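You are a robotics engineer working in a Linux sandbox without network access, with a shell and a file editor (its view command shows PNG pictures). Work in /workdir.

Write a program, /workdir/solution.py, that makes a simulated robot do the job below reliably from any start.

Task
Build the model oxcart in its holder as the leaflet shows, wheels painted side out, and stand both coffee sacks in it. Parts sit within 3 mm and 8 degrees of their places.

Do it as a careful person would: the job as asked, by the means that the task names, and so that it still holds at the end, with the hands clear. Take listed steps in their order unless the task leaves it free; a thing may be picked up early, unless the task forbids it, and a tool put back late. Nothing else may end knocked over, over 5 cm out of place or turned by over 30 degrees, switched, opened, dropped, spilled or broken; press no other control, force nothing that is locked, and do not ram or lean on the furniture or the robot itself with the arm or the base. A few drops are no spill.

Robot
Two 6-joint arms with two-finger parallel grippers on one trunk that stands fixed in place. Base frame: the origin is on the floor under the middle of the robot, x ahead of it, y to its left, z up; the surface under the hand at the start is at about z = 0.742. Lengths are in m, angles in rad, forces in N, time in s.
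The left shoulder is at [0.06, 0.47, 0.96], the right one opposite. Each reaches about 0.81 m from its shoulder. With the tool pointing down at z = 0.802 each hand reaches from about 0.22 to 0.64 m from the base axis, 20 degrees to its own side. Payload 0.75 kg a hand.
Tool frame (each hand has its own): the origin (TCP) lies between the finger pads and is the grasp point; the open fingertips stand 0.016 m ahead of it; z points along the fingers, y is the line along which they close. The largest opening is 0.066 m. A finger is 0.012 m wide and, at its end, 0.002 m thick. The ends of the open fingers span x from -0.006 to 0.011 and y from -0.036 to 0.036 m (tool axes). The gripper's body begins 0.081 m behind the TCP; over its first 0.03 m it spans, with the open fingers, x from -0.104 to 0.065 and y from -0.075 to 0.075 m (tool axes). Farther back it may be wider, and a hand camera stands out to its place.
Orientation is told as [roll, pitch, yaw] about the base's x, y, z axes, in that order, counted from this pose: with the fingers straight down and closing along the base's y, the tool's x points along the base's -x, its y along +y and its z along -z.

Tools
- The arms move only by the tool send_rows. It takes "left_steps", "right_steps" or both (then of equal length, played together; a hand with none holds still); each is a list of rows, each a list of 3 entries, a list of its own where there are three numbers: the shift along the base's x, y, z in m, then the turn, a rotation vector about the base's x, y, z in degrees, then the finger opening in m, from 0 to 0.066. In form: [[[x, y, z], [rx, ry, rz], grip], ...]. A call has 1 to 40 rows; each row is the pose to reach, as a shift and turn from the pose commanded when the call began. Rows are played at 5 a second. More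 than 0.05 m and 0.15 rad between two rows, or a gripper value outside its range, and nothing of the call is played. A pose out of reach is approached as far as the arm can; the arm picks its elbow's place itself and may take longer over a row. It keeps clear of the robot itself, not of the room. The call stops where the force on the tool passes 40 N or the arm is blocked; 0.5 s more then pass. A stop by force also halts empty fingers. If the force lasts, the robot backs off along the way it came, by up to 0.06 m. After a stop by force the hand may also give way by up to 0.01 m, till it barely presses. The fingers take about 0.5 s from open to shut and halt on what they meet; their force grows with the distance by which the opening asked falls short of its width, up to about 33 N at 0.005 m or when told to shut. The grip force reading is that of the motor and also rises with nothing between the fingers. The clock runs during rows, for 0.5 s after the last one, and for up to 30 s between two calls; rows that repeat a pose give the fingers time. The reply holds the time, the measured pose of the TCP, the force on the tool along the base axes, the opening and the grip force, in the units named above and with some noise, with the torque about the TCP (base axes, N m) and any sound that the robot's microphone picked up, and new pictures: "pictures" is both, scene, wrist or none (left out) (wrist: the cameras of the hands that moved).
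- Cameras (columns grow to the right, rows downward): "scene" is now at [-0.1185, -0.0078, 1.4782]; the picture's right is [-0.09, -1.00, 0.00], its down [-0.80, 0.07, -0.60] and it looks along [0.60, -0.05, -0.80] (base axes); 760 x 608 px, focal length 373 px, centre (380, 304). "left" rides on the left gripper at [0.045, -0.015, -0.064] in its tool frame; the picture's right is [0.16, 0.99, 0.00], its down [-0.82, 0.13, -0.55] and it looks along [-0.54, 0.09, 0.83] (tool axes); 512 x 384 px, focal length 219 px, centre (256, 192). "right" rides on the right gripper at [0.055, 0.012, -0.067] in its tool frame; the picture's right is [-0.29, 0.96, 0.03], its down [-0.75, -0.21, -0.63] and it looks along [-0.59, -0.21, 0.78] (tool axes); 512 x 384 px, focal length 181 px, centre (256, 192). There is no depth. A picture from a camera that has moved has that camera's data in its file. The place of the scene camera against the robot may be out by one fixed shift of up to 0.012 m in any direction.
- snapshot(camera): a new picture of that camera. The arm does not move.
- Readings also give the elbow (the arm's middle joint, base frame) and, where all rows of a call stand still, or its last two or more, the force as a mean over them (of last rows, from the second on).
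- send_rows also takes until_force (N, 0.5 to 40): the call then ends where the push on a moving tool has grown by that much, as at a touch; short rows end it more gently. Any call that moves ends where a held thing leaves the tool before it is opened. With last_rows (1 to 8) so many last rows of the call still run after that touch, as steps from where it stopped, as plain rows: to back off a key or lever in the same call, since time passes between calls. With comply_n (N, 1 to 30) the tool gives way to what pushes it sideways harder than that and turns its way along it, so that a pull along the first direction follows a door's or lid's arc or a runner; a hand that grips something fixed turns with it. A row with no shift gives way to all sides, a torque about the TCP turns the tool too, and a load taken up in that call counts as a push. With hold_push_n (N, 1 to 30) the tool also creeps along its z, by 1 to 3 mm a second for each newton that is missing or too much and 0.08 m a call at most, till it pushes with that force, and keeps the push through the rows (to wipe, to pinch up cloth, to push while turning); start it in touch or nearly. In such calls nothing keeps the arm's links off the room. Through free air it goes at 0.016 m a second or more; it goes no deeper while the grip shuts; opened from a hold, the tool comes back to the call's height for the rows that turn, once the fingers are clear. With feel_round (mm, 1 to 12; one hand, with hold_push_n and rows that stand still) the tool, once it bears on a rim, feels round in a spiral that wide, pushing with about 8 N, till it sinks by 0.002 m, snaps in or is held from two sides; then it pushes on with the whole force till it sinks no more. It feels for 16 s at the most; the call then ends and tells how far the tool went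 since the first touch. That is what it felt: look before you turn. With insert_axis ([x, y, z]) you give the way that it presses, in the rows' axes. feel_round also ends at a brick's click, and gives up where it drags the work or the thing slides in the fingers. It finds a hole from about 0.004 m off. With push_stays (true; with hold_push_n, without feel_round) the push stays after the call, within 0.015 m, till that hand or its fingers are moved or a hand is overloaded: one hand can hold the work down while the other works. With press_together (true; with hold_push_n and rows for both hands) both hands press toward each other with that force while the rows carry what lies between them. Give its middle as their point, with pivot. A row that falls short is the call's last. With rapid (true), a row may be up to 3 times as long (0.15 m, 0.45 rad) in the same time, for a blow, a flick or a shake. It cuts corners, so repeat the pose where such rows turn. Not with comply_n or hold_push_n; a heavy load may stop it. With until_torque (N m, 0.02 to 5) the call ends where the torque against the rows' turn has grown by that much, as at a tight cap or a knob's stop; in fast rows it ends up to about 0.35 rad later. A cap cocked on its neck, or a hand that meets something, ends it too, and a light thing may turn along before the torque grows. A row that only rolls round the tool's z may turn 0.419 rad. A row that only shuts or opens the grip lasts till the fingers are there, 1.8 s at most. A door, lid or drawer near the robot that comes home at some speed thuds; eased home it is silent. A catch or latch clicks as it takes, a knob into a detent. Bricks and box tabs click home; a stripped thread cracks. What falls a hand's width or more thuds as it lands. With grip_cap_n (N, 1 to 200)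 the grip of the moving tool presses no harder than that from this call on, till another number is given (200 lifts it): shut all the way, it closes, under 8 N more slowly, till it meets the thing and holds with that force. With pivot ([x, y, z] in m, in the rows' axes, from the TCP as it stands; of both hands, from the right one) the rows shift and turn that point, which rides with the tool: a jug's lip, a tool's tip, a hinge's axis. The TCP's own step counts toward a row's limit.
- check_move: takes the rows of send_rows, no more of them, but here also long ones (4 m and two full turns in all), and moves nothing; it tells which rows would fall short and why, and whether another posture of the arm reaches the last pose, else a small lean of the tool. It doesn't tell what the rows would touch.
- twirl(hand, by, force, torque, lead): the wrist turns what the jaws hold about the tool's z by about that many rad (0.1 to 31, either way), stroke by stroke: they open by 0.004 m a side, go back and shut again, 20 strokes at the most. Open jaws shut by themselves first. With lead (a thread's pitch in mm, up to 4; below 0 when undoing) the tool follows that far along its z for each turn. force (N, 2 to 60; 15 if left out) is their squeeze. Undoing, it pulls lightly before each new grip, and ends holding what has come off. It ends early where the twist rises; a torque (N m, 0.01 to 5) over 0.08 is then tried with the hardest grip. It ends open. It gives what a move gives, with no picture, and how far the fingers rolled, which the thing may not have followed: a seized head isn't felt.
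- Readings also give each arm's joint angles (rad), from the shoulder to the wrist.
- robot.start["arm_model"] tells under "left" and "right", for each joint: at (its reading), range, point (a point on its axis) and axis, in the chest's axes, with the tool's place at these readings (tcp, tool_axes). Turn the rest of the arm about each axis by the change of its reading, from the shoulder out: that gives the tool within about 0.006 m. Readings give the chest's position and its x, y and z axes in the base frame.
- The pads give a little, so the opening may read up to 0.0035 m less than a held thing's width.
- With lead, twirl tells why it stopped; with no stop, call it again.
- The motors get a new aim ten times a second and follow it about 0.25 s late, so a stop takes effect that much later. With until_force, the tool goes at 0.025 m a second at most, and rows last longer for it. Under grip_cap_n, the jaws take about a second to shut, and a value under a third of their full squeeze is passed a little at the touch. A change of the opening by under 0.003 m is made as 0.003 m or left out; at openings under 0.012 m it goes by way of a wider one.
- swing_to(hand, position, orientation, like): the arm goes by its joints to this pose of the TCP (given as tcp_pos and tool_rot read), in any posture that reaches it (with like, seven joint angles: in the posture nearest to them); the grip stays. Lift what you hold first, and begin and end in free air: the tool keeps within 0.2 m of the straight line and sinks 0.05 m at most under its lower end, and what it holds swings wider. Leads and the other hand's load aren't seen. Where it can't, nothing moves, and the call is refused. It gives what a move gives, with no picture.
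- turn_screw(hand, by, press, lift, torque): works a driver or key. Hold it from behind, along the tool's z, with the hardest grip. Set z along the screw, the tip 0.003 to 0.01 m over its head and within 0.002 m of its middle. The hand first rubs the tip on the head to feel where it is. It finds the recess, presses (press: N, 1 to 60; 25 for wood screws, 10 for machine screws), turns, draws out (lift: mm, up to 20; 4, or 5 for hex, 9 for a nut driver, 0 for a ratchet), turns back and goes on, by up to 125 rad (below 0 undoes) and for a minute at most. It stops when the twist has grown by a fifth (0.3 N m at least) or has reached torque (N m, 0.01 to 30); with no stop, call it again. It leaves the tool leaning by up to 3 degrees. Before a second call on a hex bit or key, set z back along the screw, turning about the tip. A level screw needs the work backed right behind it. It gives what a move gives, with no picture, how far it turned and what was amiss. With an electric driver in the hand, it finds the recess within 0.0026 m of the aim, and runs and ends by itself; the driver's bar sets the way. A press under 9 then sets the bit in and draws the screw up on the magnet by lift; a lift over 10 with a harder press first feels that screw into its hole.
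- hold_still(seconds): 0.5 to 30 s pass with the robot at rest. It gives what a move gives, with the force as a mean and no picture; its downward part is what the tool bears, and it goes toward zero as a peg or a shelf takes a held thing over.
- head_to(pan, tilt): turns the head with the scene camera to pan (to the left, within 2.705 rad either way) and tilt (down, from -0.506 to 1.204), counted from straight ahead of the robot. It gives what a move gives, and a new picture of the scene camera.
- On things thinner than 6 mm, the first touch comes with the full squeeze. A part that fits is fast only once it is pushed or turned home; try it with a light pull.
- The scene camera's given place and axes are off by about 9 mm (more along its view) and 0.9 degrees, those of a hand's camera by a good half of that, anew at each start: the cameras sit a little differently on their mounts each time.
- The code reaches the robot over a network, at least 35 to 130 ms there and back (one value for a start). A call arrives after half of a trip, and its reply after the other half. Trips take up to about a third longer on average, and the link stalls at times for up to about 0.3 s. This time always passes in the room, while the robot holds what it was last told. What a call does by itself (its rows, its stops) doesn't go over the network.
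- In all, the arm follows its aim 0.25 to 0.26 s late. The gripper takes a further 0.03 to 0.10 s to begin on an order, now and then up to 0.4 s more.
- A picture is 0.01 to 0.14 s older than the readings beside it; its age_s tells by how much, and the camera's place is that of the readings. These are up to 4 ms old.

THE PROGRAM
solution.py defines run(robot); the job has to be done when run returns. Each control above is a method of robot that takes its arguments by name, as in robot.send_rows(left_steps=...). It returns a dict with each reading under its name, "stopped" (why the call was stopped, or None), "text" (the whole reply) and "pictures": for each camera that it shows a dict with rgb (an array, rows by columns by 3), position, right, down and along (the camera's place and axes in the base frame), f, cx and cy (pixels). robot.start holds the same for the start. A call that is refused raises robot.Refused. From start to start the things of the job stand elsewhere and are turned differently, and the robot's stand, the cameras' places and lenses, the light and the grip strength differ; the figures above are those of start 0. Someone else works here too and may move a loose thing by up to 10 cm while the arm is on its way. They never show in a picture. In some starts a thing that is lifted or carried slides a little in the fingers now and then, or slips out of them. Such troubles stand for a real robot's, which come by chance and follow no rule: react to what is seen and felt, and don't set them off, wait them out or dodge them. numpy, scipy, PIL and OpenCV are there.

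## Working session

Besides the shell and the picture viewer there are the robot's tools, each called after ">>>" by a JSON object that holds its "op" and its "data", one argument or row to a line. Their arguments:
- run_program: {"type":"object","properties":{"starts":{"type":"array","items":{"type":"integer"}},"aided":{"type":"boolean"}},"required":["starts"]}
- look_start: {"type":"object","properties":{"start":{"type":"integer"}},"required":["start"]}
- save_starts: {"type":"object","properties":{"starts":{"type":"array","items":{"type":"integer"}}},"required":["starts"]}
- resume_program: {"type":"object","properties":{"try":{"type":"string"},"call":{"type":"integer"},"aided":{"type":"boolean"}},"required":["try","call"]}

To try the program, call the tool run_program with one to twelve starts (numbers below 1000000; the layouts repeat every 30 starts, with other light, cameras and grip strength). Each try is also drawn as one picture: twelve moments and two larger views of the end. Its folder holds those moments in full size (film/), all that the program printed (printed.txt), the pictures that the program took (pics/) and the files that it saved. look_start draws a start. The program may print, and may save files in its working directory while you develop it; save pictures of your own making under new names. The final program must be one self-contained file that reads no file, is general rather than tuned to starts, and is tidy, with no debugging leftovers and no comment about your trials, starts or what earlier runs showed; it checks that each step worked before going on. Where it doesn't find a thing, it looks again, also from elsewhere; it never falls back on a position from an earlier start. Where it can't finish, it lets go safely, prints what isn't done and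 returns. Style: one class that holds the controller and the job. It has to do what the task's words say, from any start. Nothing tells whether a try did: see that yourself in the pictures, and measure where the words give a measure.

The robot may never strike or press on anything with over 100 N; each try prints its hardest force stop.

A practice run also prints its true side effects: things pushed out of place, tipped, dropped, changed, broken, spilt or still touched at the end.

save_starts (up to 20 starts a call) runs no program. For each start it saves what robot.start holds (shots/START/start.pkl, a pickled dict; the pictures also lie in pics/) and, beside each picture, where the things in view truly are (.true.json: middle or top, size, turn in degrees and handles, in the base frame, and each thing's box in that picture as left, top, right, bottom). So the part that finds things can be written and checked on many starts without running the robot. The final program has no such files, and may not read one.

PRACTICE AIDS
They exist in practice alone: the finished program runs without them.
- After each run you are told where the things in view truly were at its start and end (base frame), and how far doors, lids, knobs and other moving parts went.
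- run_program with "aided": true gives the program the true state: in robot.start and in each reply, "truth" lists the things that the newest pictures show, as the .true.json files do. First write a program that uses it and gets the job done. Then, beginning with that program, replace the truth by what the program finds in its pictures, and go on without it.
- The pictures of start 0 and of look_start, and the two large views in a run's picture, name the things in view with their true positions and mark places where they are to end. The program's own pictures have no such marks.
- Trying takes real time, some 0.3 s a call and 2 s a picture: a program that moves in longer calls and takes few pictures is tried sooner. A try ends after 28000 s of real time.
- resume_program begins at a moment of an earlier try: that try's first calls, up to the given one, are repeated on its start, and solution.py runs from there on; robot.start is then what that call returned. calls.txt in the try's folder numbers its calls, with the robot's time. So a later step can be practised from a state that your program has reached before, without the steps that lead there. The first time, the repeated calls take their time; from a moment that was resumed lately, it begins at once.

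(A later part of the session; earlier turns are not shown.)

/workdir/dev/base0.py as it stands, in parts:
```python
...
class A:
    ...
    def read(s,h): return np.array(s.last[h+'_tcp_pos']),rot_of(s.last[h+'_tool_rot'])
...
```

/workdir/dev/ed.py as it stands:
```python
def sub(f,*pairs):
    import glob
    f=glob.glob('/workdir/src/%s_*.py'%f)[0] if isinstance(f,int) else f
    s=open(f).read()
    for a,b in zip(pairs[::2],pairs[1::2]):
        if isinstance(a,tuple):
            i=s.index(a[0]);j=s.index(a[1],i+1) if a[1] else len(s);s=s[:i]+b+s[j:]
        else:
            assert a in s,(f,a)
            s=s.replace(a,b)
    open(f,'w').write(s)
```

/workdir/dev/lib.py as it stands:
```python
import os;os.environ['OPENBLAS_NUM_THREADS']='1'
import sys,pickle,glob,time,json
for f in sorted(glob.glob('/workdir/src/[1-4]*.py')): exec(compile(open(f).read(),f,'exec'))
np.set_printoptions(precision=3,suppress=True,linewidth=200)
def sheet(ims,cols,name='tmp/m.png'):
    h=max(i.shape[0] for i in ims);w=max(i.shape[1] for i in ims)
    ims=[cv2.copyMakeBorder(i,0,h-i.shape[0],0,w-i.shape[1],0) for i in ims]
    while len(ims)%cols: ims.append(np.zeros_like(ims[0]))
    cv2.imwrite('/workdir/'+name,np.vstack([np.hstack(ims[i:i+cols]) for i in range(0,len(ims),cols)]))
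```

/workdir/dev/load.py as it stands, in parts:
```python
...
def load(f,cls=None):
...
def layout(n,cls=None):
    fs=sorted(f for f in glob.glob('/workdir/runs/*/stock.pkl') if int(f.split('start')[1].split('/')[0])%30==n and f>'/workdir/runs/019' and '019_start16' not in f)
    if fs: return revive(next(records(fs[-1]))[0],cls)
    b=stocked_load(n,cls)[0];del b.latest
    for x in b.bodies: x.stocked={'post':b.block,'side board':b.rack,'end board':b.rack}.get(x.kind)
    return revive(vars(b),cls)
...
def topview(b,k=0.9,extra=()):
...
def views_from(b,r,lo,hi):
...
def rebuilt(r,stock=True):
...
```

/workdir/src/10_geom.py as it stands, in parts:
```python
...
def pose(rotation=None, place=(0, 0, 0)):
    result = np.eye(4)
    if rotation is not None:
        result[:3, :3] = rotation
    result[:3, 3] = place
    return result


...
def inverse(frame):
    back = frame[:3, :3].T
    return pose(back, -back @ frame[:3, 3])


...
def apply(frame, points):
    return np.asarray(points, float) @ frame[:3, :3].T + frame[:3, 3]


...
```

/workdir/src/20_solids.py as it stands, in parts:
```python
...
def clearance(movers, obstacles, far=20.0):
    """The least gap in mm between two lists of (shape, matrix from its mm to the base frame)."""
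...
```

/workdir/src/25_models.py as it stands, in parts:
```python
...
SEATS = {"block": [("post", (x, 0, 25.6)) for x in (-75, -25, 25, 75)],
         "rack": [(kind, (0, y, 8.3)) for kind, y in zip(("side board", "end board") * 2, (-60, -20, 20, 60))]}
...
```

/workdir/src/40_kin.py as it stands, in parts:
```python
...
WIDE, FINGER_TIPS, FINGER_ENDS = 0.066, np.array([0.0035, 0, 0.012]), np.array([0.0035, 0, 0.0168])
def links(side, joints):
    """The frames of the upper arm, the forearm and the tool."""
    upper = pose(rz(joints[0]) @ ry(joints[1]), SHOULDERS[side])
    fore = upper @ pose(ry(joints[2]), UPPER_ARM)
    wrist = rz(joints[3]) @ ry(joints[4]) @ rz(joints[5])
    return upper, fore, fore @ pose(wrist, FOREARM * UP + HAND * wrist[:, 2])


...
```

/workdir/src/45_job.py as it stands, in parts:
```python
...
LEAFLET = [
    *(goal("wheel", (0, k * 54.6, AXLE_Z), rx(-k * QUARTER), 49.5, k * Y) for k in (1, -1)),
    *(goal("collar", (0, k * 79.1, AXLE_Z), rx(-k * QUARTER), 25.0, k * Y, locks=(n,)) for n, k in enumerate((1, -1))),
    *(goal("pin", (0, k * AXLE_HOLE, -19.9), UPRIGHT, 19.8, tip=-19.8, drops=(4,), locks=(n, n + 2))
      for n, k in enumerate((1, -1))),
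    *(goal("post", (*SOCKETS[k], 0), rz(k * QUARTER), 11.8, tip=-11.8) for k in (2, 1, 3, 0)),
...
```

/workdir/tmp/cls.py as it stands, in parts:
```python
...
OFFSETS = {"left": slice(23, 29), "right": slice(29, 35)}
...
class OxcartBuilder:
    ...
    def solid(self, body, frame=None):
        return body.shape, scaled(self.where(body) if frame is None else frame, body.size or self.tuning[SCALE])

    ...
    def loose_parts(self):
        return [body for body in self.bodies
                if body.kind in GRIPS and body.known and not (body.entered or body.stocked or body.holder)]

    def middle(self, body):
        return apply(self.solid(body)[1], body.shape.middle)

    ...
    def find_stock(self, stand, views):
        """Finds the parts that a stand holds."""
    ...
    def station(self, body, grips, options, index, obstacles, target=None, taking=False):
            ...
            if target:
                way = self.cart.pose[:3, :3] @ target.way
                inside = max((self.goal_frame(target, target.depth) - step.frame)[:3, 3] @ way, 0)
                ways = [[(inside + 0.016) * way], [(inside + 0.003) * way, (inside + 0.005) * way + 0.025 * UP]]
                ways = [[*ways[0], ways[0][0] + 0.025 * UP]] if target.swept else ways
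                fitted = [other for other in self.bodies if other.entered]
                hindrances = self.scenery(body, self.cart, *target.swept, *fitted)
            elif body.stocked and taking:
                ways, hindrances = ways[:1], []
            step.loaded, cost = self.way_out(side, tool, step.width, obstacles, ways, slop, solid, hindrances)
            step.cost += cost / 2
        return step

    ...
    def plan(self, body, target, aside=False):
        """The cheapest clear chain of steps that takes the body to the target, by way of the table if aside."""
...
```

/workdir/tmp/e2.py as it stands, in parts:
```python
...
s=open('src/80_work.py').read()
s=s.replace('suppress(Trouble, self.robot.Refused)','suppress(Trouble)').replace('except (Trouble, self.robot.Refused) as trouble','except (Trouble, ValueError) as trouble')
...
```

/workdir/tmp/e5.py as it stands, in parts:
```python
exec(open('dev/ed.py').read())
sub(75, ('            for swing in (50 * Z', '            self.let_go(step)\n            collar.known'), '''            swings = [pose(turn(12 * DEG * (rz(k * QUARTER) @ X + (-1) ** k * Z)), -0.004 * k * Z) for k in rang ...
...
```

View /workdir/tmp/m.png

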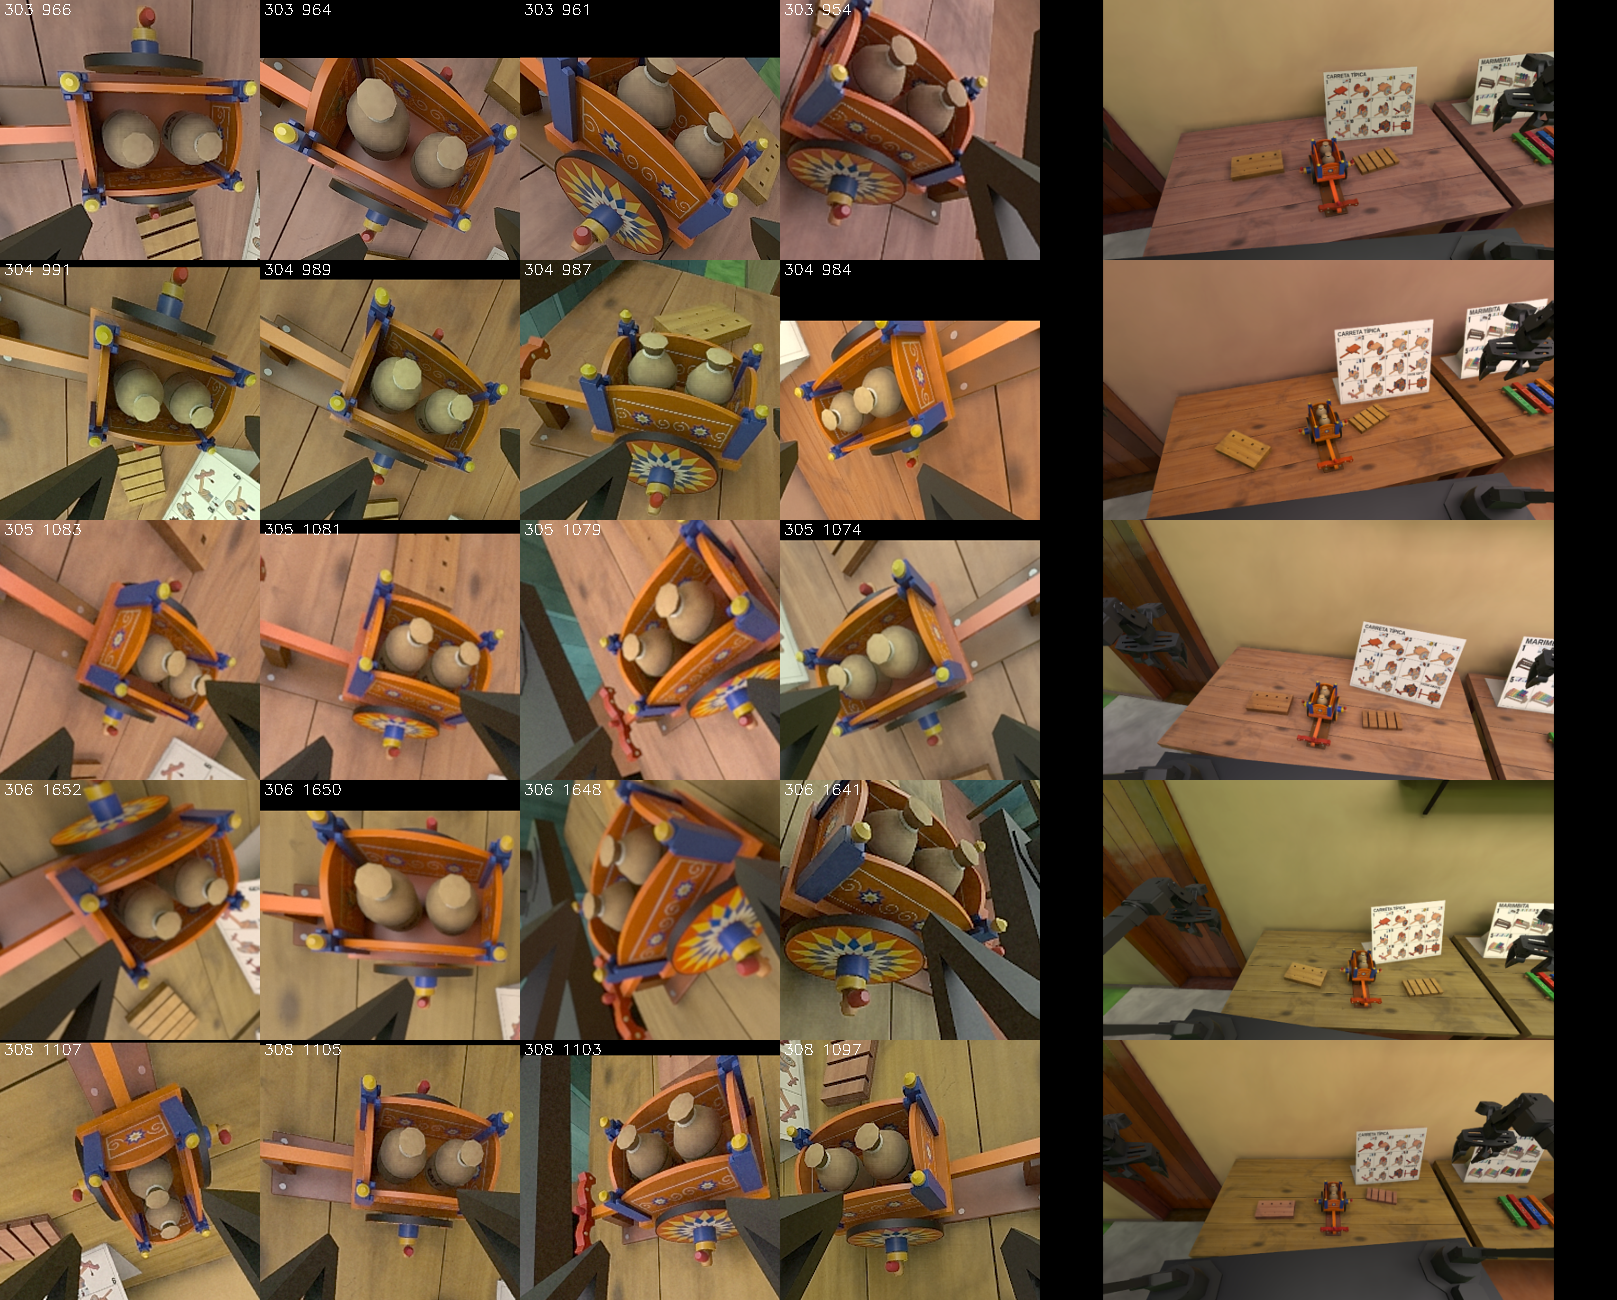

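View /workdir/runs/050_start307/film.png

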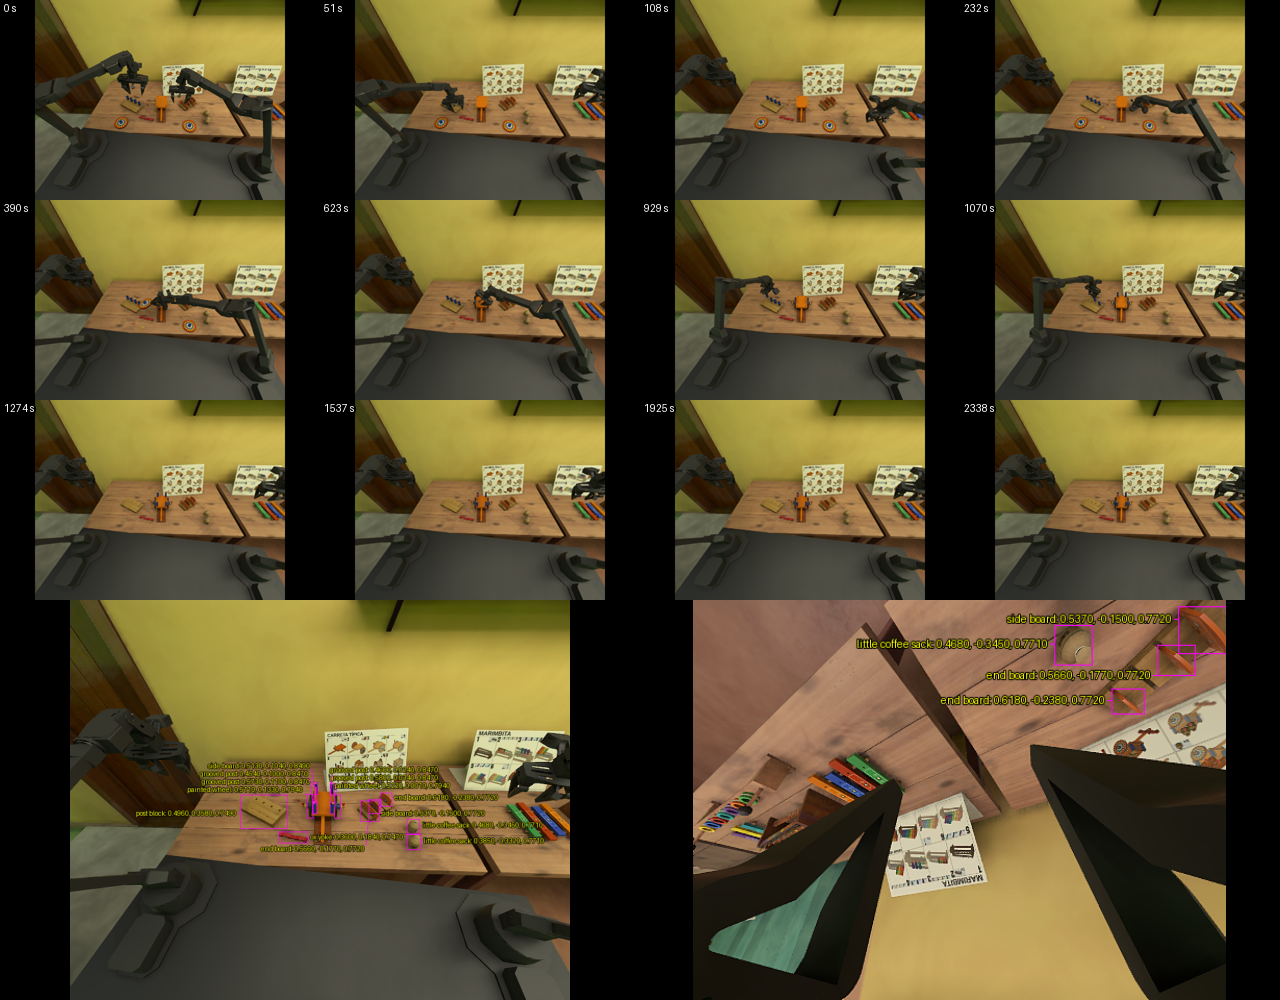

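```bash
cd /workdir && cat src/65_find.py; sed -n 8,125p src/75_act.py
```

```text
    # ------------------------------------------------------------ finding things

    def chart(self, views, centre=(0, 0, 0), radius=2.0, ceiling=0.03):
        """The spots close below a ceiling on which things may lie, and how sharply each view shows them."""
        cells = np.array(list(itertools.product(range(60, 280), range(-215, 215))))
        cells = cells[norm(cells * 0.003 - centre[:2]) < radius]
        spots = np.c_[cells * 0.003, np.full(len(cells), self.table)]
        scenery = self.scenery()
        if scenery:
            fall = free_way(scenery, spots + ceiling * UP, spots)
            kept = (fall > 0) & (fall * ceiling < 0.031)
            cells, spots = cells[kept], (spots + np.outer(1 - fall, ceiling * UP))[kept]
        sharp = np.zeros((len(views), len(spots)), np.float32)
        for view, row in zip(views, sharp):
            seen = apply(inverse(view.eye), spots + 0.007 * UP)
            shown = np.flatnonzero((seen[:, 2] > 0.05) & in_frame(view, project(view, seen), 8))
            shown = shown[free_way(scenery + view.robot, view.eye[:3, 3], spots[shown] + 0.007 * UP) == 1]
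            row[shown] = view.f * MM / norm(seen[shown])
        return Record(views=views, cells=cells, spots=spots, sharp=sharp)

    def resting(self, shape, rotation, spot):
        """The pose of a shape that lies with its core over a spot."""
        offset = -rotation @ shape.core
        offset[2] = -(shape.corners @ rotation[2]).min()
        return pose(rotation, spot + offset * self.mm)

    def is_vacant(self, shape, frame, *without):
        inner = scaled(frame, self.tuning[SCALE]) @ shift(shape.core) * [0.7, 0.7, 0.7, 1] @ shift(-shape.core)
        return clearance([(shape, inner)], self.scenery(*without), 0) > -1

    def search(self, chart, shape, rotations, count=8):
        """The poses on the chart at which the shape matches the views best."""
        stride = 1 if shape.radius < 25 else 2
        keep = (chart.cells % stride == 0).all(axis=1)
        spots, weight = chart.spots[keep], np.minimum(chart.sharp[:, keep], 1)
        weight *= (-chart.sharp[:, keep]).argsort(axis=0).argsort(axis=0) < 6
        if shape.solids[0][1] in ("red", "yellow"):
            height = apply(self.resting(shape, rotations[0], np.zeros(3)), shape.core * self.mm)
            tint = np.zeros(len(spots))
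            for view, row in zip(chart.views, weight):
                pixels = (project(view, apply(inverse(view.eye), spots[row > 0] + height)) / 2).astype(int)
                paints = paint_map(view, 2, PAINTS.index(shape.solids[0][1]))
                tint[row > 0] += row[row > 0] * paints[tuple(np.clip(pixels[:, ::-1], 0, np.array(paints.shape) - 1).T)]
            weight *= tint > 38 * weight.sum(axis=0)
        spots, weight = spots[weight.any(axis=0)], weight[:, weight.any(axis=0)]
        ratings = np.zeros((len(rotations), len(spots)))
        tiles = spots[:, :2] // (0.1 if len(chart.views) > 1 else 0.2) @ [1, 100]
        for tile in np.unique(tiles):
            index = np.flatnonzero(tiles == tile)
            middle = spots[index].mean(axis=0)
            for rotation, rating in zip(rotations, ratings):
                matrix = scaled(self.resting(shape, rotation, middle), self.tuning[SCALE])
                sums = np.zeros((2, len(index)))
                for view, row in zip(chart.views, weight[:, index]):
                    if row.any():
                        step = int(np.clip(round(2.2 * stride * view.f * MM / norm(view.eye[:3, 3] - middle)), 1, 5))
                        offsets = (spots[index[row > 0]] - middle) @ view.eye[:3, :3]
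                        rated = slide_over(view, shape, inverse(view.eye) @ matrix, offsets, step)
                        sums[:, row > 0] += row[row > 0] * rated
                rating[index] = sums[0] / (sums[1] + 0.3)
        found = []
        while len(found) < count and ratings.size and ratings.max() > 0.03:
            which, spot = np.unravel_index(ratings.argmax(), ratings.shape)
            frame = self.resting(shape, rotations[which], spots[spot])
            vacant = self.is_vacant(shape, frame)
            if vacant:
                found.append(frame)
                self.rated = getattr(self, 'rated', []) + [ratings.max()]  # DEV
            ratings[:, norm(spots - spots[spot]) < (np.clip(0.6 * shape.radius, 12, 30) if vacant else 7) * MM] = 0
        return found

    def best_views(self, views, body):
        return sorted(views, key=lambda view: self.showing(view, body))[-8:]

    def examine(self, body, views, doubt):
        """The best fit of a body near its pose to the views that show it best."""
        views, first, core, results = self.best_views(views, body), body.pose, shift(body.shape.core * self.mm), []
        for rotation in [UPRIGHT] + MISTAKES.get(body.kind, []):
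            body.pose = first @ core @ pose(rotation) @ inverse(core)
            results += self.fit(views, [(body, doubt)])
        body.pose = first
        return max(results, key=lambda result: result.score + result.backing + 0.12 * (result is results[0]))

    @staticmethod
    def turn_post(post, result):
        """Turns the post's pose by quarter turns till its grooves lie where all views so far show them."""
        post.signs = post.signs + sum(groove_signs(sight) for sight in result.own)
        striped = (post.signs[0] - 0.15 * post.signs[1]) / (post.signs[1] + 0.3)
        quarters = np.argmax(striped + np.roll(striped, -1))
        post.pose, post.signs = post.pose @ pose(rz(quarters * QUARTER)), np.roll(post.signs, -quarters, axis=1)
        return quarters

    def locate(self, bodies, charts, views, lies):
        """Looks for bodies of one kind on the charts; a doubtful find only tells where to look next."""
        body = bodies[0]
        shape = ROUGH.get(body.kind, body.shape)
        if body.kind in SEATS:
            shape = make_shape(shape.solids + [(points + part.seat, paint) for part in self.carried(body)
                                               for points, paint in ROUGH.get(part.kind, part.shape).solids])
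        rotations = [rz(angle * DEG) @ rotation for rotation, period in lies
                     for angle in np.arange(0, period, min(22.5, 500 / shape.radius))]
        results = []
        self.rated = []  # DEV
        for frame in (frame for chart in charts for frame in self.search(chart, shape, rotations, 3 + 2 * len(bodies))):
            trial = Record(**{**vars(body), "pose": frame, "shape": shape if body.kind in SEATS else body.shape})
            results.append(self.examine(trial, views, (3, 3, 1, 0.3, 0.3, 250 / shape.radius)))
        self.tried = results  # DEV
        for result in results:
            result.doubt = 1.5 / np.sqrt(result.count + 1)
            result.sure = result.score > 0.55 + result.doubt
        missing = list(bodies)
        for result in sorted(results, key=lambda result: result.doubt - result.backing - result.sure):
            if missing and result.score > 0.45 and self.is_vacant(body.shape, result.frame):
                found = missing.pop(0)
                found.pose, found.known = result.frame, result.sure

    def rummage(self, body, charts, views):
        """Looks on the charts for a body that has come to rest askew, and may have pushed loose parts away."""
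        rotations, needed = [turn(vector) for vector in self.rng.normal(0, 1.4, (300, 3))], 0.76
        loose = [other for other in self.loose_parts() if other.kind != body.kind]
        for frame in [frame for chart in charts
                      for frame in self.search(chart, ROUGH.get(body.kind, body.shape), rotations)]:
            for _ in range(4):
                result = self.examine(Record(**{**vars(body), "pose": frame}), views, ASKEW)
                frame = result.frame
            merit = result.score - 1.5 / np.sqrt(result.count + 1)
            self.merits = getattr(self, 'merits', []) + [merit]  # DEV
            if merit > needed and self.is_vacant(body.shape, frame, *loose):
                body.pose, needed = frame, merit
        body.known = needed > 0.76

    def check_neighbours(self, body, views):
        """Notes which of the loose parts round a body are no longer where they were."""
        for other in self.loose_parts():
            if other is not body and norm(self.middle(other) - self.middle(body)) < 0.12:
                result = self.examine(other, views, LYING)
                self.merits = [other.kind, result.score, result.count]  # DEV
                other.known = result.score > 0.55 or result.count < 150

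    def find_stock(self, stand, views):
        """Finds the parts that a stand holds."""
        parts = self.carried(stand) if stand.known else []
        for part in parts:
            part.pose, part.known, part.signs = stand.pose @ shift(np.array(part.seat) * self.mm), True, 0
        for part in parts:
            for _ in range(2):
                result = self.examine(part, views, (1, 1, 0.5, 1, 1, 3))
                if result.score < 0.75:
                    result = max(result, self.examine(part, views, (6, 6, 0.5, 3, 3, 2)), key=lambda fit: fit.backing)
                part.pose = result.frame
                if part.kind != "post" or not self.turn_post(part, result):
                    break
            part.score = result.score  # DEV
            if result.score < SHOWS:
                part.stocked, part.known = None, False

    def seek(self, body):
        """Looks for a body: where it was, round about, then all over the table and closely at what is most like it."""
        for arm in self.arms.values():
            if body.kind == "collar" and self.wears_ring(arm):
                return self.pull_off(body, arm)
        sought = body.stocked or body
        last_seen = sought.pose
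        for other in [sought] + self.carried(sought):
            other.known = False
        for far in (False, True, False):
            far = far or sought.pose is None
            centre, radius = (np.zeros(3), 2.0) if far else (self.middle(sought), 0.16)
            views = list(self.tour(1.0)) if far else self.views_of(centre, 0.2, [sought])
            if not far and sought.kind not in SEATS:
                result = self.examine(sought, views, LET_GO)
                if result.score > 0.7:
                    sought.pose = result.frame
                    sought.known = self.look(sought, views, LET_GO)
            if not sought.known:
                sought.entered, sought.signs = None, 0
                charts = [self.chart(views, centre, radius, ceiling) for ceiling in (0.03, 0.1)]
                self.locate([sought], charts, views, LIES[sought.kind])
                if not sought.known and sought.kind not in SEATS:
                    self.rummage(sought, charts, views)
            if sought.known:
                self.find_stock(sought, views)
                self.check_neighbours(sought, views)
                break
        else:
            sought.pose = sought.pose if last_seen is None else last_seen
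        if not body.known:
            body.stocked = body.stand if sought is body else body.stocked
            raise Trouble(f"the {body.kind} is lost")

    def take_stock(self, views):
        """Finds the stands with their parts, then the loose parts."""
        for kind, seats in SEATS.items():
            stand = self.add_body(kind)
            for name, seat in seats:
                part = self.add_body(name)
                part.stand, part.stocked, part.seat = stand, stand, seat
            self.locate([stand], [self.chart(views[:1])], views, LIES[kind])
            area, stand.known = (self.middle(stand), 0.07) if stand.known else (), False
            self.locate([stand], [self.chart(views, *area)], views, LIES[kind])
            self.find_stock(stand, views)
        for group in ({"wheel": 2, "yoke": 1, "sack": 2}, {"collar": 2, "pin": 3}):
            chart = self.chart(views)
            for kind, count in group.items():
                self.locate([self.add_body(kind) for _ in range(count)], [chart], views, LIES[kind][:1])
        self.outline_table()

    def outline_table(self):
        """Notes the part of the table that is sure to be there: that between the things on it."""
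        feet = np.vstack([apply(matrix, shape.corners) for shape, matrix in self.scenery()])
        self.tabletop = ConvexHull(feet[feet[:, 2] < self.table + 0.01, :2]).equations
        angle = np.arctan2(between[1, 0] - between[0, 1], between[0, 0] + between[1, 1])
        return frame @ pose(rz(angle if SYMMETRY[kind] > 4 else angle - wrap(angle, 2 * np.pi / SYMMETRY[kind])))

    def offset(self, body, target):
        """How far in mm the body's leading end is before its place and beside its way, and its turn in degrees."""
        frame = self.where(body)
        wanted = self.matched(body.kind, self.goal_frame(target), frame)
        tip = target.tip * self.mm
        miss = (apply(frame, tip) - apply(wanted, tip)) @ self.cart.pose[:3, :3] / self.mm
        return miss @ target.way, norm(np.cross(miss, target.way)), norm(twist_between(wanted, frame)[3:]) / DEG

    def detach(self, arm):
        body = arm.held
        body.pose, body.holder, arm.held = self.where(body), None, None

    def withdraw(self, arm, shifts):
        tool = self.tool(arm)
        self.glide(arm, *(shift(way) @ tool for way in shifts), pace=0.008, free=False)

    def grasp(self, body, step):
        """Shuts the fingers on the body, looking at it on the way in."""
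        arm, giver, first, views = step.arm, body.holder, body.pose, []
        grip = inverse(step.frame) @ step.tool
        doubt = HELD if giver else IN_BLOCK if body.stocked and body.kind == "post" else LYING

        def wanted(share):
            return shift(share * step.empty[0]) @ self.matched(body.kind, self.where(body), step.frame) @ grip

        if not giver:
            self.make_way(arm)
        self.set_grip(arm, step.opening)
        if arm.gap < step.opening / 2:
            raise Trouble("the fingers don't open")
        self.travel(arm, joints_for(arm.side, shift(step.empty[0]) @ step.tool))
        for share in (0.45, 0, 0):
            views += [self.snap(side) for side in (SIDES if giver else [arm.side])]
            if body.stocked:
                body.pose = first
            if not self.look(body, views, doubt):
                body.known = bool(giver)
                raise Trouble(f"the {body.kind} isn't where it was")
            if body.kind == "pin" and len(views) == 2 and not (giver or body.entered):
                frame = self.examine(body, views, LYING).frame
                if frame[:, 2] @ body.pose[:, 2] < 0:
                    body.pose = frame
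                    raise Trouble("the pin lies the other way round")
            if body.stocked:
                body.pose = pose(rz(bearing(body.pose[:, 0])), apply(body.pose, 0.015 * Z)) @ shift(-0.015 * Z)
            if norm((self.tool(arm) - wanted(share)) @ [*FINGER_TIPS, 1]) > 1.3 * MM:
                self.reach(arm, wanted(share), 1.2 + 4 * share)
        arm.width = step.width
        self.set_grip(arm, 0)
        least = 0.008 if body.kind == "yoke" else max(step.width - 0.007, 0.0006)
        if not least < arm.gap < step.width + 0.004:
            self.set_grip(arm, step.opening)
            self.withdraw(arm, step.empty)
            raise Trouble(f"the fingers missed the {body.kind}")
        arm.width = min(step.width, arm.gap + 0.002)
        planned = inverse(wanted(0)) @ self.where(body)
        slip = twist_between(planned, inverse(self.tool(arm)) @ self.where(body)) * [1, 0, 1, 0, 1, 0]
        body.pose, body.holder, body.stocked, arm.held = nudged(planned, slip), arm, None, body

    def pick(self, body, step):
        """Takes the body from where it lies or from the other hand."""
        arm, giver, stand = step.arm, body.holder, body.stocked
        self.grasp(body, step)
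        if giver:
            giver.held = None
            self.set_grip(giver, giver.width + 0.01)
            self.withdraw(giver, [-0.04 * self.tool(giver)[:3, 2]])
        elif stand:
            self.draw_out(body, stand, step)
        else:
            self.withdraw(arm, step.loaded)
            body.entered = body.home = None
        self.find_in_hand(body, [self.snap(side) for side in (SIDES if giver else [arm.side])])

    def has_risen(self, stand, arm, motion):
        """Whether the stand has made the arm's motion, too; in doubt the other hand looks as well."""
        resting, views, watcher = stand.pose, [self.snap(arm.side), self.snap("scene")], self.arms[OTHER[arm.side]]
        for closely in (False, True):
            if closely:
                with contextlib.suppress(Trouble):
                    self.peer(watcher, self.middle(stand), 20, 60, 0.25, margin=40, subjects=[stand])
                    views.append(self.snap(watcher.side))
            scores = []
            for stand.pose in (motion @ resting, resting):
                scores.append(self.fit(views, [(stand, LET_GO)])[0].score)
            self.tried = scores  # DEV
            if abs(scores[0] - scores[1]) > 0.1:
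                break
        return scores[0] > scores[1]

    def draw_out(self, body, stand, step):
        """Lifts a body from its stand; if that comes along, it is set down again and the body is worked loose."""
        arm, foot = step.arm, shift(self.where(body)[:3, 3])
        start = self.tool(arm)
        for sway in (3, 5, 0):
            self.glide(arm, shift(step.loaded[0]) @ start, pace=0.005, free=False)
            if not self.has_risen(stand, arm, self.tool(arm) @ inverse(start)):
                return
            tilts = [pose(turn(rz(k * QUARTER) @ X * sway * DEG), 0.0008 * k * UP) for k in range(20 * bool(sway))]
            self.glide(arm, start, *(foot @ tilt @ inverse(foot) @ start for tilt in tilts), pace=0.003, free=False)
        self.let_go(step)
        body.stocked, body.known = stand, False
        raise Trouble(f"the {body.kind} sticks in the {stand.kind}")

    def find_in_hand(self, body, views, guides=()):
        """Finds how the body sits in the fingers, which may have squared it up or let it pivot."""
        first, results = body.pose, []
        swings = [np.zeros(3)] + [share * np.arccos(abs(axis[1])) * unit(np.cross(axis * axis[1], Y))
                                  for axis in first[:3, :3].T if 0.4 < abs(axis[1]) < 0.99 for share in (0.5, 1)]

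        def merit(result):
            misfit = sum(abs(clearance([finger], [self.solid(body, result.frame)], 6))
                         for finger in fingers_at(np.eye(4), body.holder.gap + 0.001))
            result.misfit = misfit  # DEV
            return (result.backing - 1.5 / np.sqrt(result.count + 1) - 0.03 * max(misfit - 1.5, 0)
```

>>> {"op": "save_starts", "data": {
  "starts": [305,306,307]
}}

```text
shots/305: start.pkl, pics/000_scene.true.json, pics/000_right.true.json, pics/000_left.true.json
shots/306: start.pkl, pics/000_scene.true.json, pics/000_right.true.json, pics/000_left.true.json
shots/307: start.pkl, pics/000_scene.true.json, pics/000_right.true.json, pics/000_left.true.json
```

```bash
cd /workdir && cat > tmp/a.py <<'E'
exec(open('/workdir/dev/load.py').read())
b=layout(7)
x=[x for x in b.bodies if x.kind=='side board'][0];t=LEAFLET[11]
print(x.seat,SEATS,clearance([b.solid(x)],[b.solid(x.stand)]))
p=[x for x in b.bodies if x.kind=='post'][0];print(clearance([b.solid(p)],[b.solid(p.stand)]))
x.stocked=None
try: print(len(b.plan(x,t)))
except Trouble as e: print(e)
b=rebuilt('050_305')
for v in views_from(b,'050_305',66,130):
    q=v.read[v.camera];print(v.call,v.camera,q,apply(links(v.camera,q+b.tuning[OFFSETS[v.camera]])[2],FINGER_TIPS)*1e3)
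print(b.table,b.cart.pose[:3,3],[(x.kind,b.middle(x).round(3)*1e3) for x in b.loose_parts()])
cv2.imwrite('/workdir/tmp/m.png',topview(b))
E
OPENBLAS_NUM_THREADS=1 timeout 500 python tmp/a.py; sed -n 85,112p runs/050_start305/calls.txt | tr '\n' '|'
```

```text
(0, -60, 8.3) {'block': [('post', (-75, 0, 25.6)), ('post', (-25, 0, 25.6)), ('post', (25, 0, 25.6)), ('post', (75, 0, 25.6))], 'rack': [('side board', (0, -60, 8.3)), ('end board', (0, -20, 8.3)), ('side board', (0, 20, 8.3)), ('end board', (0, 60, 8.3))]} -8.372376246297113
-11.752950298021204
no way to bring the side board
scale 0.9739136326230341 [0.91, 0.85, 0.93, 0.93, 0.9, 0.87, 0.91, 0.77, 0.81, 0.0, 0.72, 0.7, 0.78, 0.85, 0.92, 0.92, 0.88, 0.91, 0.84, 0.85, 0.0, 0.69, 0.0, 0.72, 0.88, 0.76, 0.93]
66 right [ 1.07  0.85  0.78 -0.34  1.14 -0.79] [425.83  56.76 904.5 ]
70 left [-0.55  0.71  1.43  0.15  0.87  2.34] [522.75 212.56 782.72]
72 left [-0.55  0.77  1.41  0.15  0.84  2.33] [527.29 213.45 758.44]
75 left [-0.54  0.81  1.39  0.17  0.81  2.32] [530.9  214.17 741.28]
78 left [-0.54  0.74  1.39  0.16  0.88  2.34] [530.58 215.57 773.46]
80 left [-1.08  0.99  0.93 -0.2   0.95  2.65] [ 325.05 -101.92  776.49]
89 left [-0.36  1.02  0.95 -0.59  1.35 -1.22] [526.59 168.77 774.93]
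91 left [-0.37  1.03  1.01 -0.62  1.26 -1.24] [520.36 158.14 756.12]
94 left [-0.39  1.05  1.01 -0.64  1.23 -1.22] [515.07 149.78 742.7 ]
98 left [-0.39  0.99  1.04 -0.64  1.27 -1.25] [512.76 150.49 772.62]
100 left [-0.05  0.34  2.18  0.36  0.64 -1.74] [397.28 492.61 772.53]
107 left [-0.04  0.32  2.22  0.4   0.56 -1.69] [400.14 494.5  771.17]
108 right [-0.14 -0.45  1.9  -0.02  1.4  -0.01] [ 334.65 -511.11 1088.87]
115 left [-0.97  0.91  0.96 -0.69  0.99  2.61] [ 326.68 -117.78  846.3 ]
118 left [-1.33  0.76  1.13  0.29  0.78  2.28] [ 249.02 -140.26  861.27]
120 left [-1.32  0.9   0.81  0.16  1.13 -1.43] [ 241.   -139.14  861.24]
123 right [ 0.28  0.2   2.35  1.04  0.87 -2.33] [ 309.34 -259.3   832.23]
125 right [ 1.03  0.1   2.1  -0.21  0.84 -0.33] [ 272.45 -187.88  867.49]
127 right [ 1.2   0.01  2.3  -0.5   0.7   1.38] [ 236.86 -195.86  857.38]
130 right [ 0.91  0.34  2.11 -0.02  0.68  2.43] [ 277.1  -194.31  780.2 ]
0.733691756945083 [0.47 0.09 0.82] [('wheel', array([371., 286., 744.])), ('wheel', array([259.,  -1., 744.])), ('yoke', array([306., 530., 742.])), ('sack', array([ 471., -324.,  767.])), ('sack', array([ 333., -363.,  767.])), ('collar', array([ 519., -320.,  736.])), ('collar', array([346., 406., 737.])), ('pin', array([539., 216., 739.])), ('pin', array([704., 314., 739.])), ('pin', array([514., 157., 739.]))]
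85 199.5 s send_rows|86 205.4 s send_rows|87 214.1 s send_rows|88 217.0 s send_rows|89 217.1 s snapshot|90 219.1 s send_rows|91 219.2 s snapshot|92 221.2 s send_rows|93 222.1 s send_rows|94 222.2 s snapshot|95 223.4 s send_rows|96 224.8 s send_rows|97 227.2 s send_rows|98 227.2 s snapshot|99 238.4 s send_rows|100 238.4 s snapshot|101 240.5 s send_rows|102 242.5 s send_rows|103 243.2 s swing_to|104 244.0 s swing_to|105 245.2 s send_rows|106 247.3 s send_rows|107 247.4 s snapshot|108 247.4 s snapshot|109 256.8 s send_rows|110 260.8 s send_rows|111 261.5 s send_rows|112 262.9 s send_rows|
```

View /workdir/tmp/m.png

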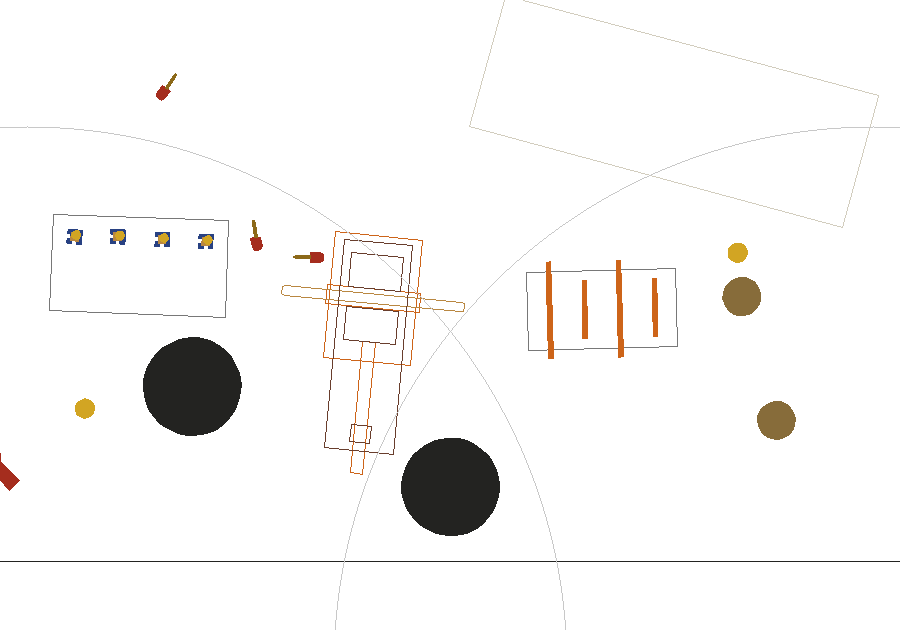

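```bash
cd /workdir && cat > tmp/e.py <<'E'
exec(open('dev/ed.py').read())
sub(65,"""    def seek(self, body):
""",'''    def restock(self, body):
        """Notes where a body sits in its stand if it has dropped back into it."""
        stand = body.stand
        if stand and stand.known and body.pose[2, 2] > 0.98 and clearance([self.solid(body)], [self.solid(stand)]) < -3:
            body.stocked, body.seat = stand, (inverse(stand.pose) @ body.pose)[:3, 3] / self.mm

    def seek(self, body):
''',"""                self.find_stock(sought, views)
                self.check_neighbours""","""                self.restock(sought)
                self.find_stock(sought, views)
                self.check_neighbours""")
sub(70,"""                ways, hindrances = ways[:1], []
""","""                ways, hindrances = ways[:1], []
            elif taking:
                hindrances = [other for other in obstacles if clearance([solid], [other], 0) > -2]
""")
E
python tmp/e.py && cat src/20_solids.py | sed -n 60,125p; cat > tmp/a.py <<'E'
exec(open('/workdir/dev/load.py').read())
b=layout(7)
x=[x for x in b.bodies if x.kind=='side board'][0];t=LEAFLET[11]
x.stocked=None
import time;t0=time.time()
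try: print(len(b.plan(x,t)),time.time()-t0)
except Trouble as e: print(e)
b.restock(x);print(x.stocked is x.stand,x.seat)
b=rebuilt('050_306');o=''
for v in views_from(b,'050_306',66,1600):
    q=v.read[v.camera];p=apply(inverse(b.cart.pose),apply(links(v.camera,q+b.tuning[OFFSETS[v.camera]])[2],FINGER_TIPS))/b.mm
    if v.call>950 and abs(p[1])<110 and -200<p[0]<80 and p[2]<75: o+='%d%s(%d,%d,%d) '%(v.call,v.camera[0],*p)
print(o)
E
OPENBLAS_NUM_THREADS=1 timeout 500 python tmp/a.py
```

```text
    owner = rows[:, 18].astype(int)
    outside[np.arange(len(rows)), owner] = 1
    rows = rows[(outside.min(axis=1) > 0.05) | (owner < 0)]
    corners = np.vstack([points for points, _ in solids])
    middle = (corners.min(axis=0) + corners.max(axis=0)) / 2
    probes = np.vstack([corners, rows[:, :3]])
    probes = probes[np.unique((probes / (2 + spacing)).round(), axis=0, return_index=True)[1]]
    return Record(solids=solids, hulls=hulls, planes=planes, firsts=firsts, middle=middle, corners=corners,
                  half=corners.max(axis=0) - middle, probes=probes, core=solids[0][0].mean(axis=0),
                  radius=norm(corners - middle).max(), at=rows[:, :3], along=rows[:, 3:6],
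                  first=rows[:, 6:9], second=rows[:, 9:12], outward=rows[:, 12:15], length=rows[:, 15],
                  kind=rows[:, 16].astype(int), paint=rows[:, 17].astype(int), around=rows[:, 19].astype(int),
                  rank=np.arange(len(rows)) * 0.6180339887 % 1)


def distance_to(shape, points):
    """A lower bound of the points' distance from the shape, negative inside."""
    points = np.vstack([points.T, np.ones(len(points))])
    return np.min([(planes @ points).max(axis=0) for planes, _ in shape.hulls], axis=0)


def clearance(movers, obstacles, far=20.0):
    """The least gap in mm between two lists of (shape, matrix from its mm to the base frame)."""
    middles = np.array([apply(matrix, shape.middle) for shape, matrix in movers])
    radii = np.array([1.1 * shape.radius for shape, _ in movers])
    for other, other_matrix in obstacles:
        back = np.linalg.inv(other_matrix)
        apart = norm(np.maximum(np.abs(apply(back, middles) - other.middle) - other.half, 0)) - radii
        for index in np.flatnonzero(apart < far):
            shape, relative = movers[index][0], back @ movers[index][1]
            for solid, points in ((other, apply(relative, shape.probes)),
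                                  (shape, apply(np.linalg.inv(relative), other.probes))):
                points = points[(np.abs(points - solid.middle) < solid.half + max(far, 0)).all(axis=1)]
                if len(points):
                    far = min(far, distance_to(solid, points).min())
    return far


def cast(shape, starts, ends, swell=0.0):
    """How far along each line it first meets the shape, from 0 to 1; 1 where it doesn't."""
    starts, rays = np.broadcast_arrays(np.float32(starts), np.float32(ends - starts))
    nearest = np.clip(dot(shape.middle - starts, rays) / dot(rays, rays), 0, 1)
    passing = np.flatnonzero(norm(starts + rays * nearest[:, None] - shape.middle) < shape.radius + swell)
    result, planes = np.ones(len(rays)), np.float32(shape.planes.T)
    for first in range(0, len(passing), 2000):
        near = passing[first:first + 2000]
        slope = rays[near] @ planes[:3] + 1e-9
        crossing = (swell - starts[near] @ planes[:3] - planes[3]) / slope
        enter = np.maximum.reduceat(np.where(slope < 0, crossing, 0), shape.firsts, axis=1)
        leave = np.minimum.reduceat(np.where(slope > 0, crossing, 1), shape.firsts, axis=1)
        result[near] = np.where(enter < leave, enter, 1).min(axis=1)
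    return result


def free_way(solids, starts, ends):
    """The same for lines in the base frame and a list of solids."""
    backs = [(shape, np.linalg.inv(matrix)) for shape, matrix in solids]
    return np.min([cast(shape, apply(back, starts), apply(back, ends)) for shape, back in backs], axis=0)


SMOOTH, CREASE, MARK = range(3)
COLOURS = {"plain": (120, 120, 120), "black": (35, 35, 33), "hole": (60, 30, 15), "orange": (205, 100, 25),
           "blue": (40, 65, 130), "yellow": (210, 165, 35), "red": (165, 45, 30), "brass": (140, 105, 25),
           "pale": (185, 135, 65), "brown": (105, 62, 45), "burlap": (135, 108, 58), "white": (210, 205, 190)}
PAINTS, PALETTE = list(COLOURS), np.array(list(COLOURS.values()), np.float32)

3 0.14906096458435059
True [ -1.29 -60.13   8.24]
scale 1.026568609118102 [0.88, 0.9, 0.96, 0.98, 0.89, 0.94, 0.84, 0.0, 0.84, 0.0, 0.86, 0.84, 0.79, 0.9, 0.89, 0.85, 0.85, 0.83, 0.82, 0.84, 0.78, 0.75, 0.0, 0.78, 0.91, 0.76, 0.87]
953l(-111,11,65) 956l(-111,11,65) 967l(-111,11,65) 968r(-57,-2,51) 970l(-111,11,65) 971r(-58,-2,54) 973l(-111,11,65) 974r(-57,-2,51) 977l(-111,11,65) 978r(-57,-2,50) 979l(-111,11,65) 980r(-57,-2,50) 985l(-111,11,65) 993l(-141,16,74) 1024l(-147,23,67) 1046r(-105,77,61) 1053l(-131,14,57) 1057r(-56,-106,43) 1059r(-83,-96,55) 1062r(-122,-13,46) 1067r(-59,-1,72) 1071r(-59,-1,53) 1075l(-110,15,20) 1077l(-111,4,18) 1078r(-59,-1,53) 1080l(-111,3,19) 1081r(-59,-1,53) 1083l(-111,3,19) 1084r(-58,0,50) 1087l(-111,3,19) 1088r(-58,0,49) 1092l(-111,3,19) 1100l(-131,42,67) 1105r(-77,-92,70) 1109r(-121,4,60) 1124r(-180,-42,30) 1128l(-183,25,17) 1130l(-181,28,3) 1133l(-181,26,-4) 1136l(-181,26,-6) 1141l(-178,32,32) 1178r(-151,-48,15) 1181l(-183,0,36) 1183l(-183,0,25) 1186l(-184,2,13) 1192l(-183,0,1) 1197l(-183,-1,37) 1235l(9,81,70)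 1252r(25,-1,65) 1261l(18,85,73) 1288l(-107,7,62) 1291l(-107,7,62) 1294l(-107,7,62) 1301l(-107,7,62) 1302r(-24,-1,63) 1304l(-107,7,62) 1305r(-26,-2,66) 1307l(-107,7,62) 1308r(-25,-1,63) 1309l(-107,7,62) 1310r(-25,-1,63) 1314l(-107,7,62) 1374r(-102,67,72) 1384r(-53,-105,48) 1386r(-92,-91,53) 1388r(-119,-50,58) 1408r(-61,-1,69) 1412r(-61,0,51) 1436r(-61,0,48) 1480r(51,-103,52) 1494r(-70,-104,48) 1508r(5,-103,53) 1510r(-14,-100,52) 1518r(-1,-38,68) 1523r(1,-37,49) 1529l(-115,-6,55) 1530r(1,-37,50) 1532l(-115,-6,55) 1533r(0,-38,52) 1535l(-115,-6,54) 1536r(0,-39,48) 1537l(-115,-6,54) 1538r(0,-38,48) 1542l(-115,-6,54) 1554r(-21,-99,53) 1556r(-16,-98,60) 1575l(63,88,62) 
```

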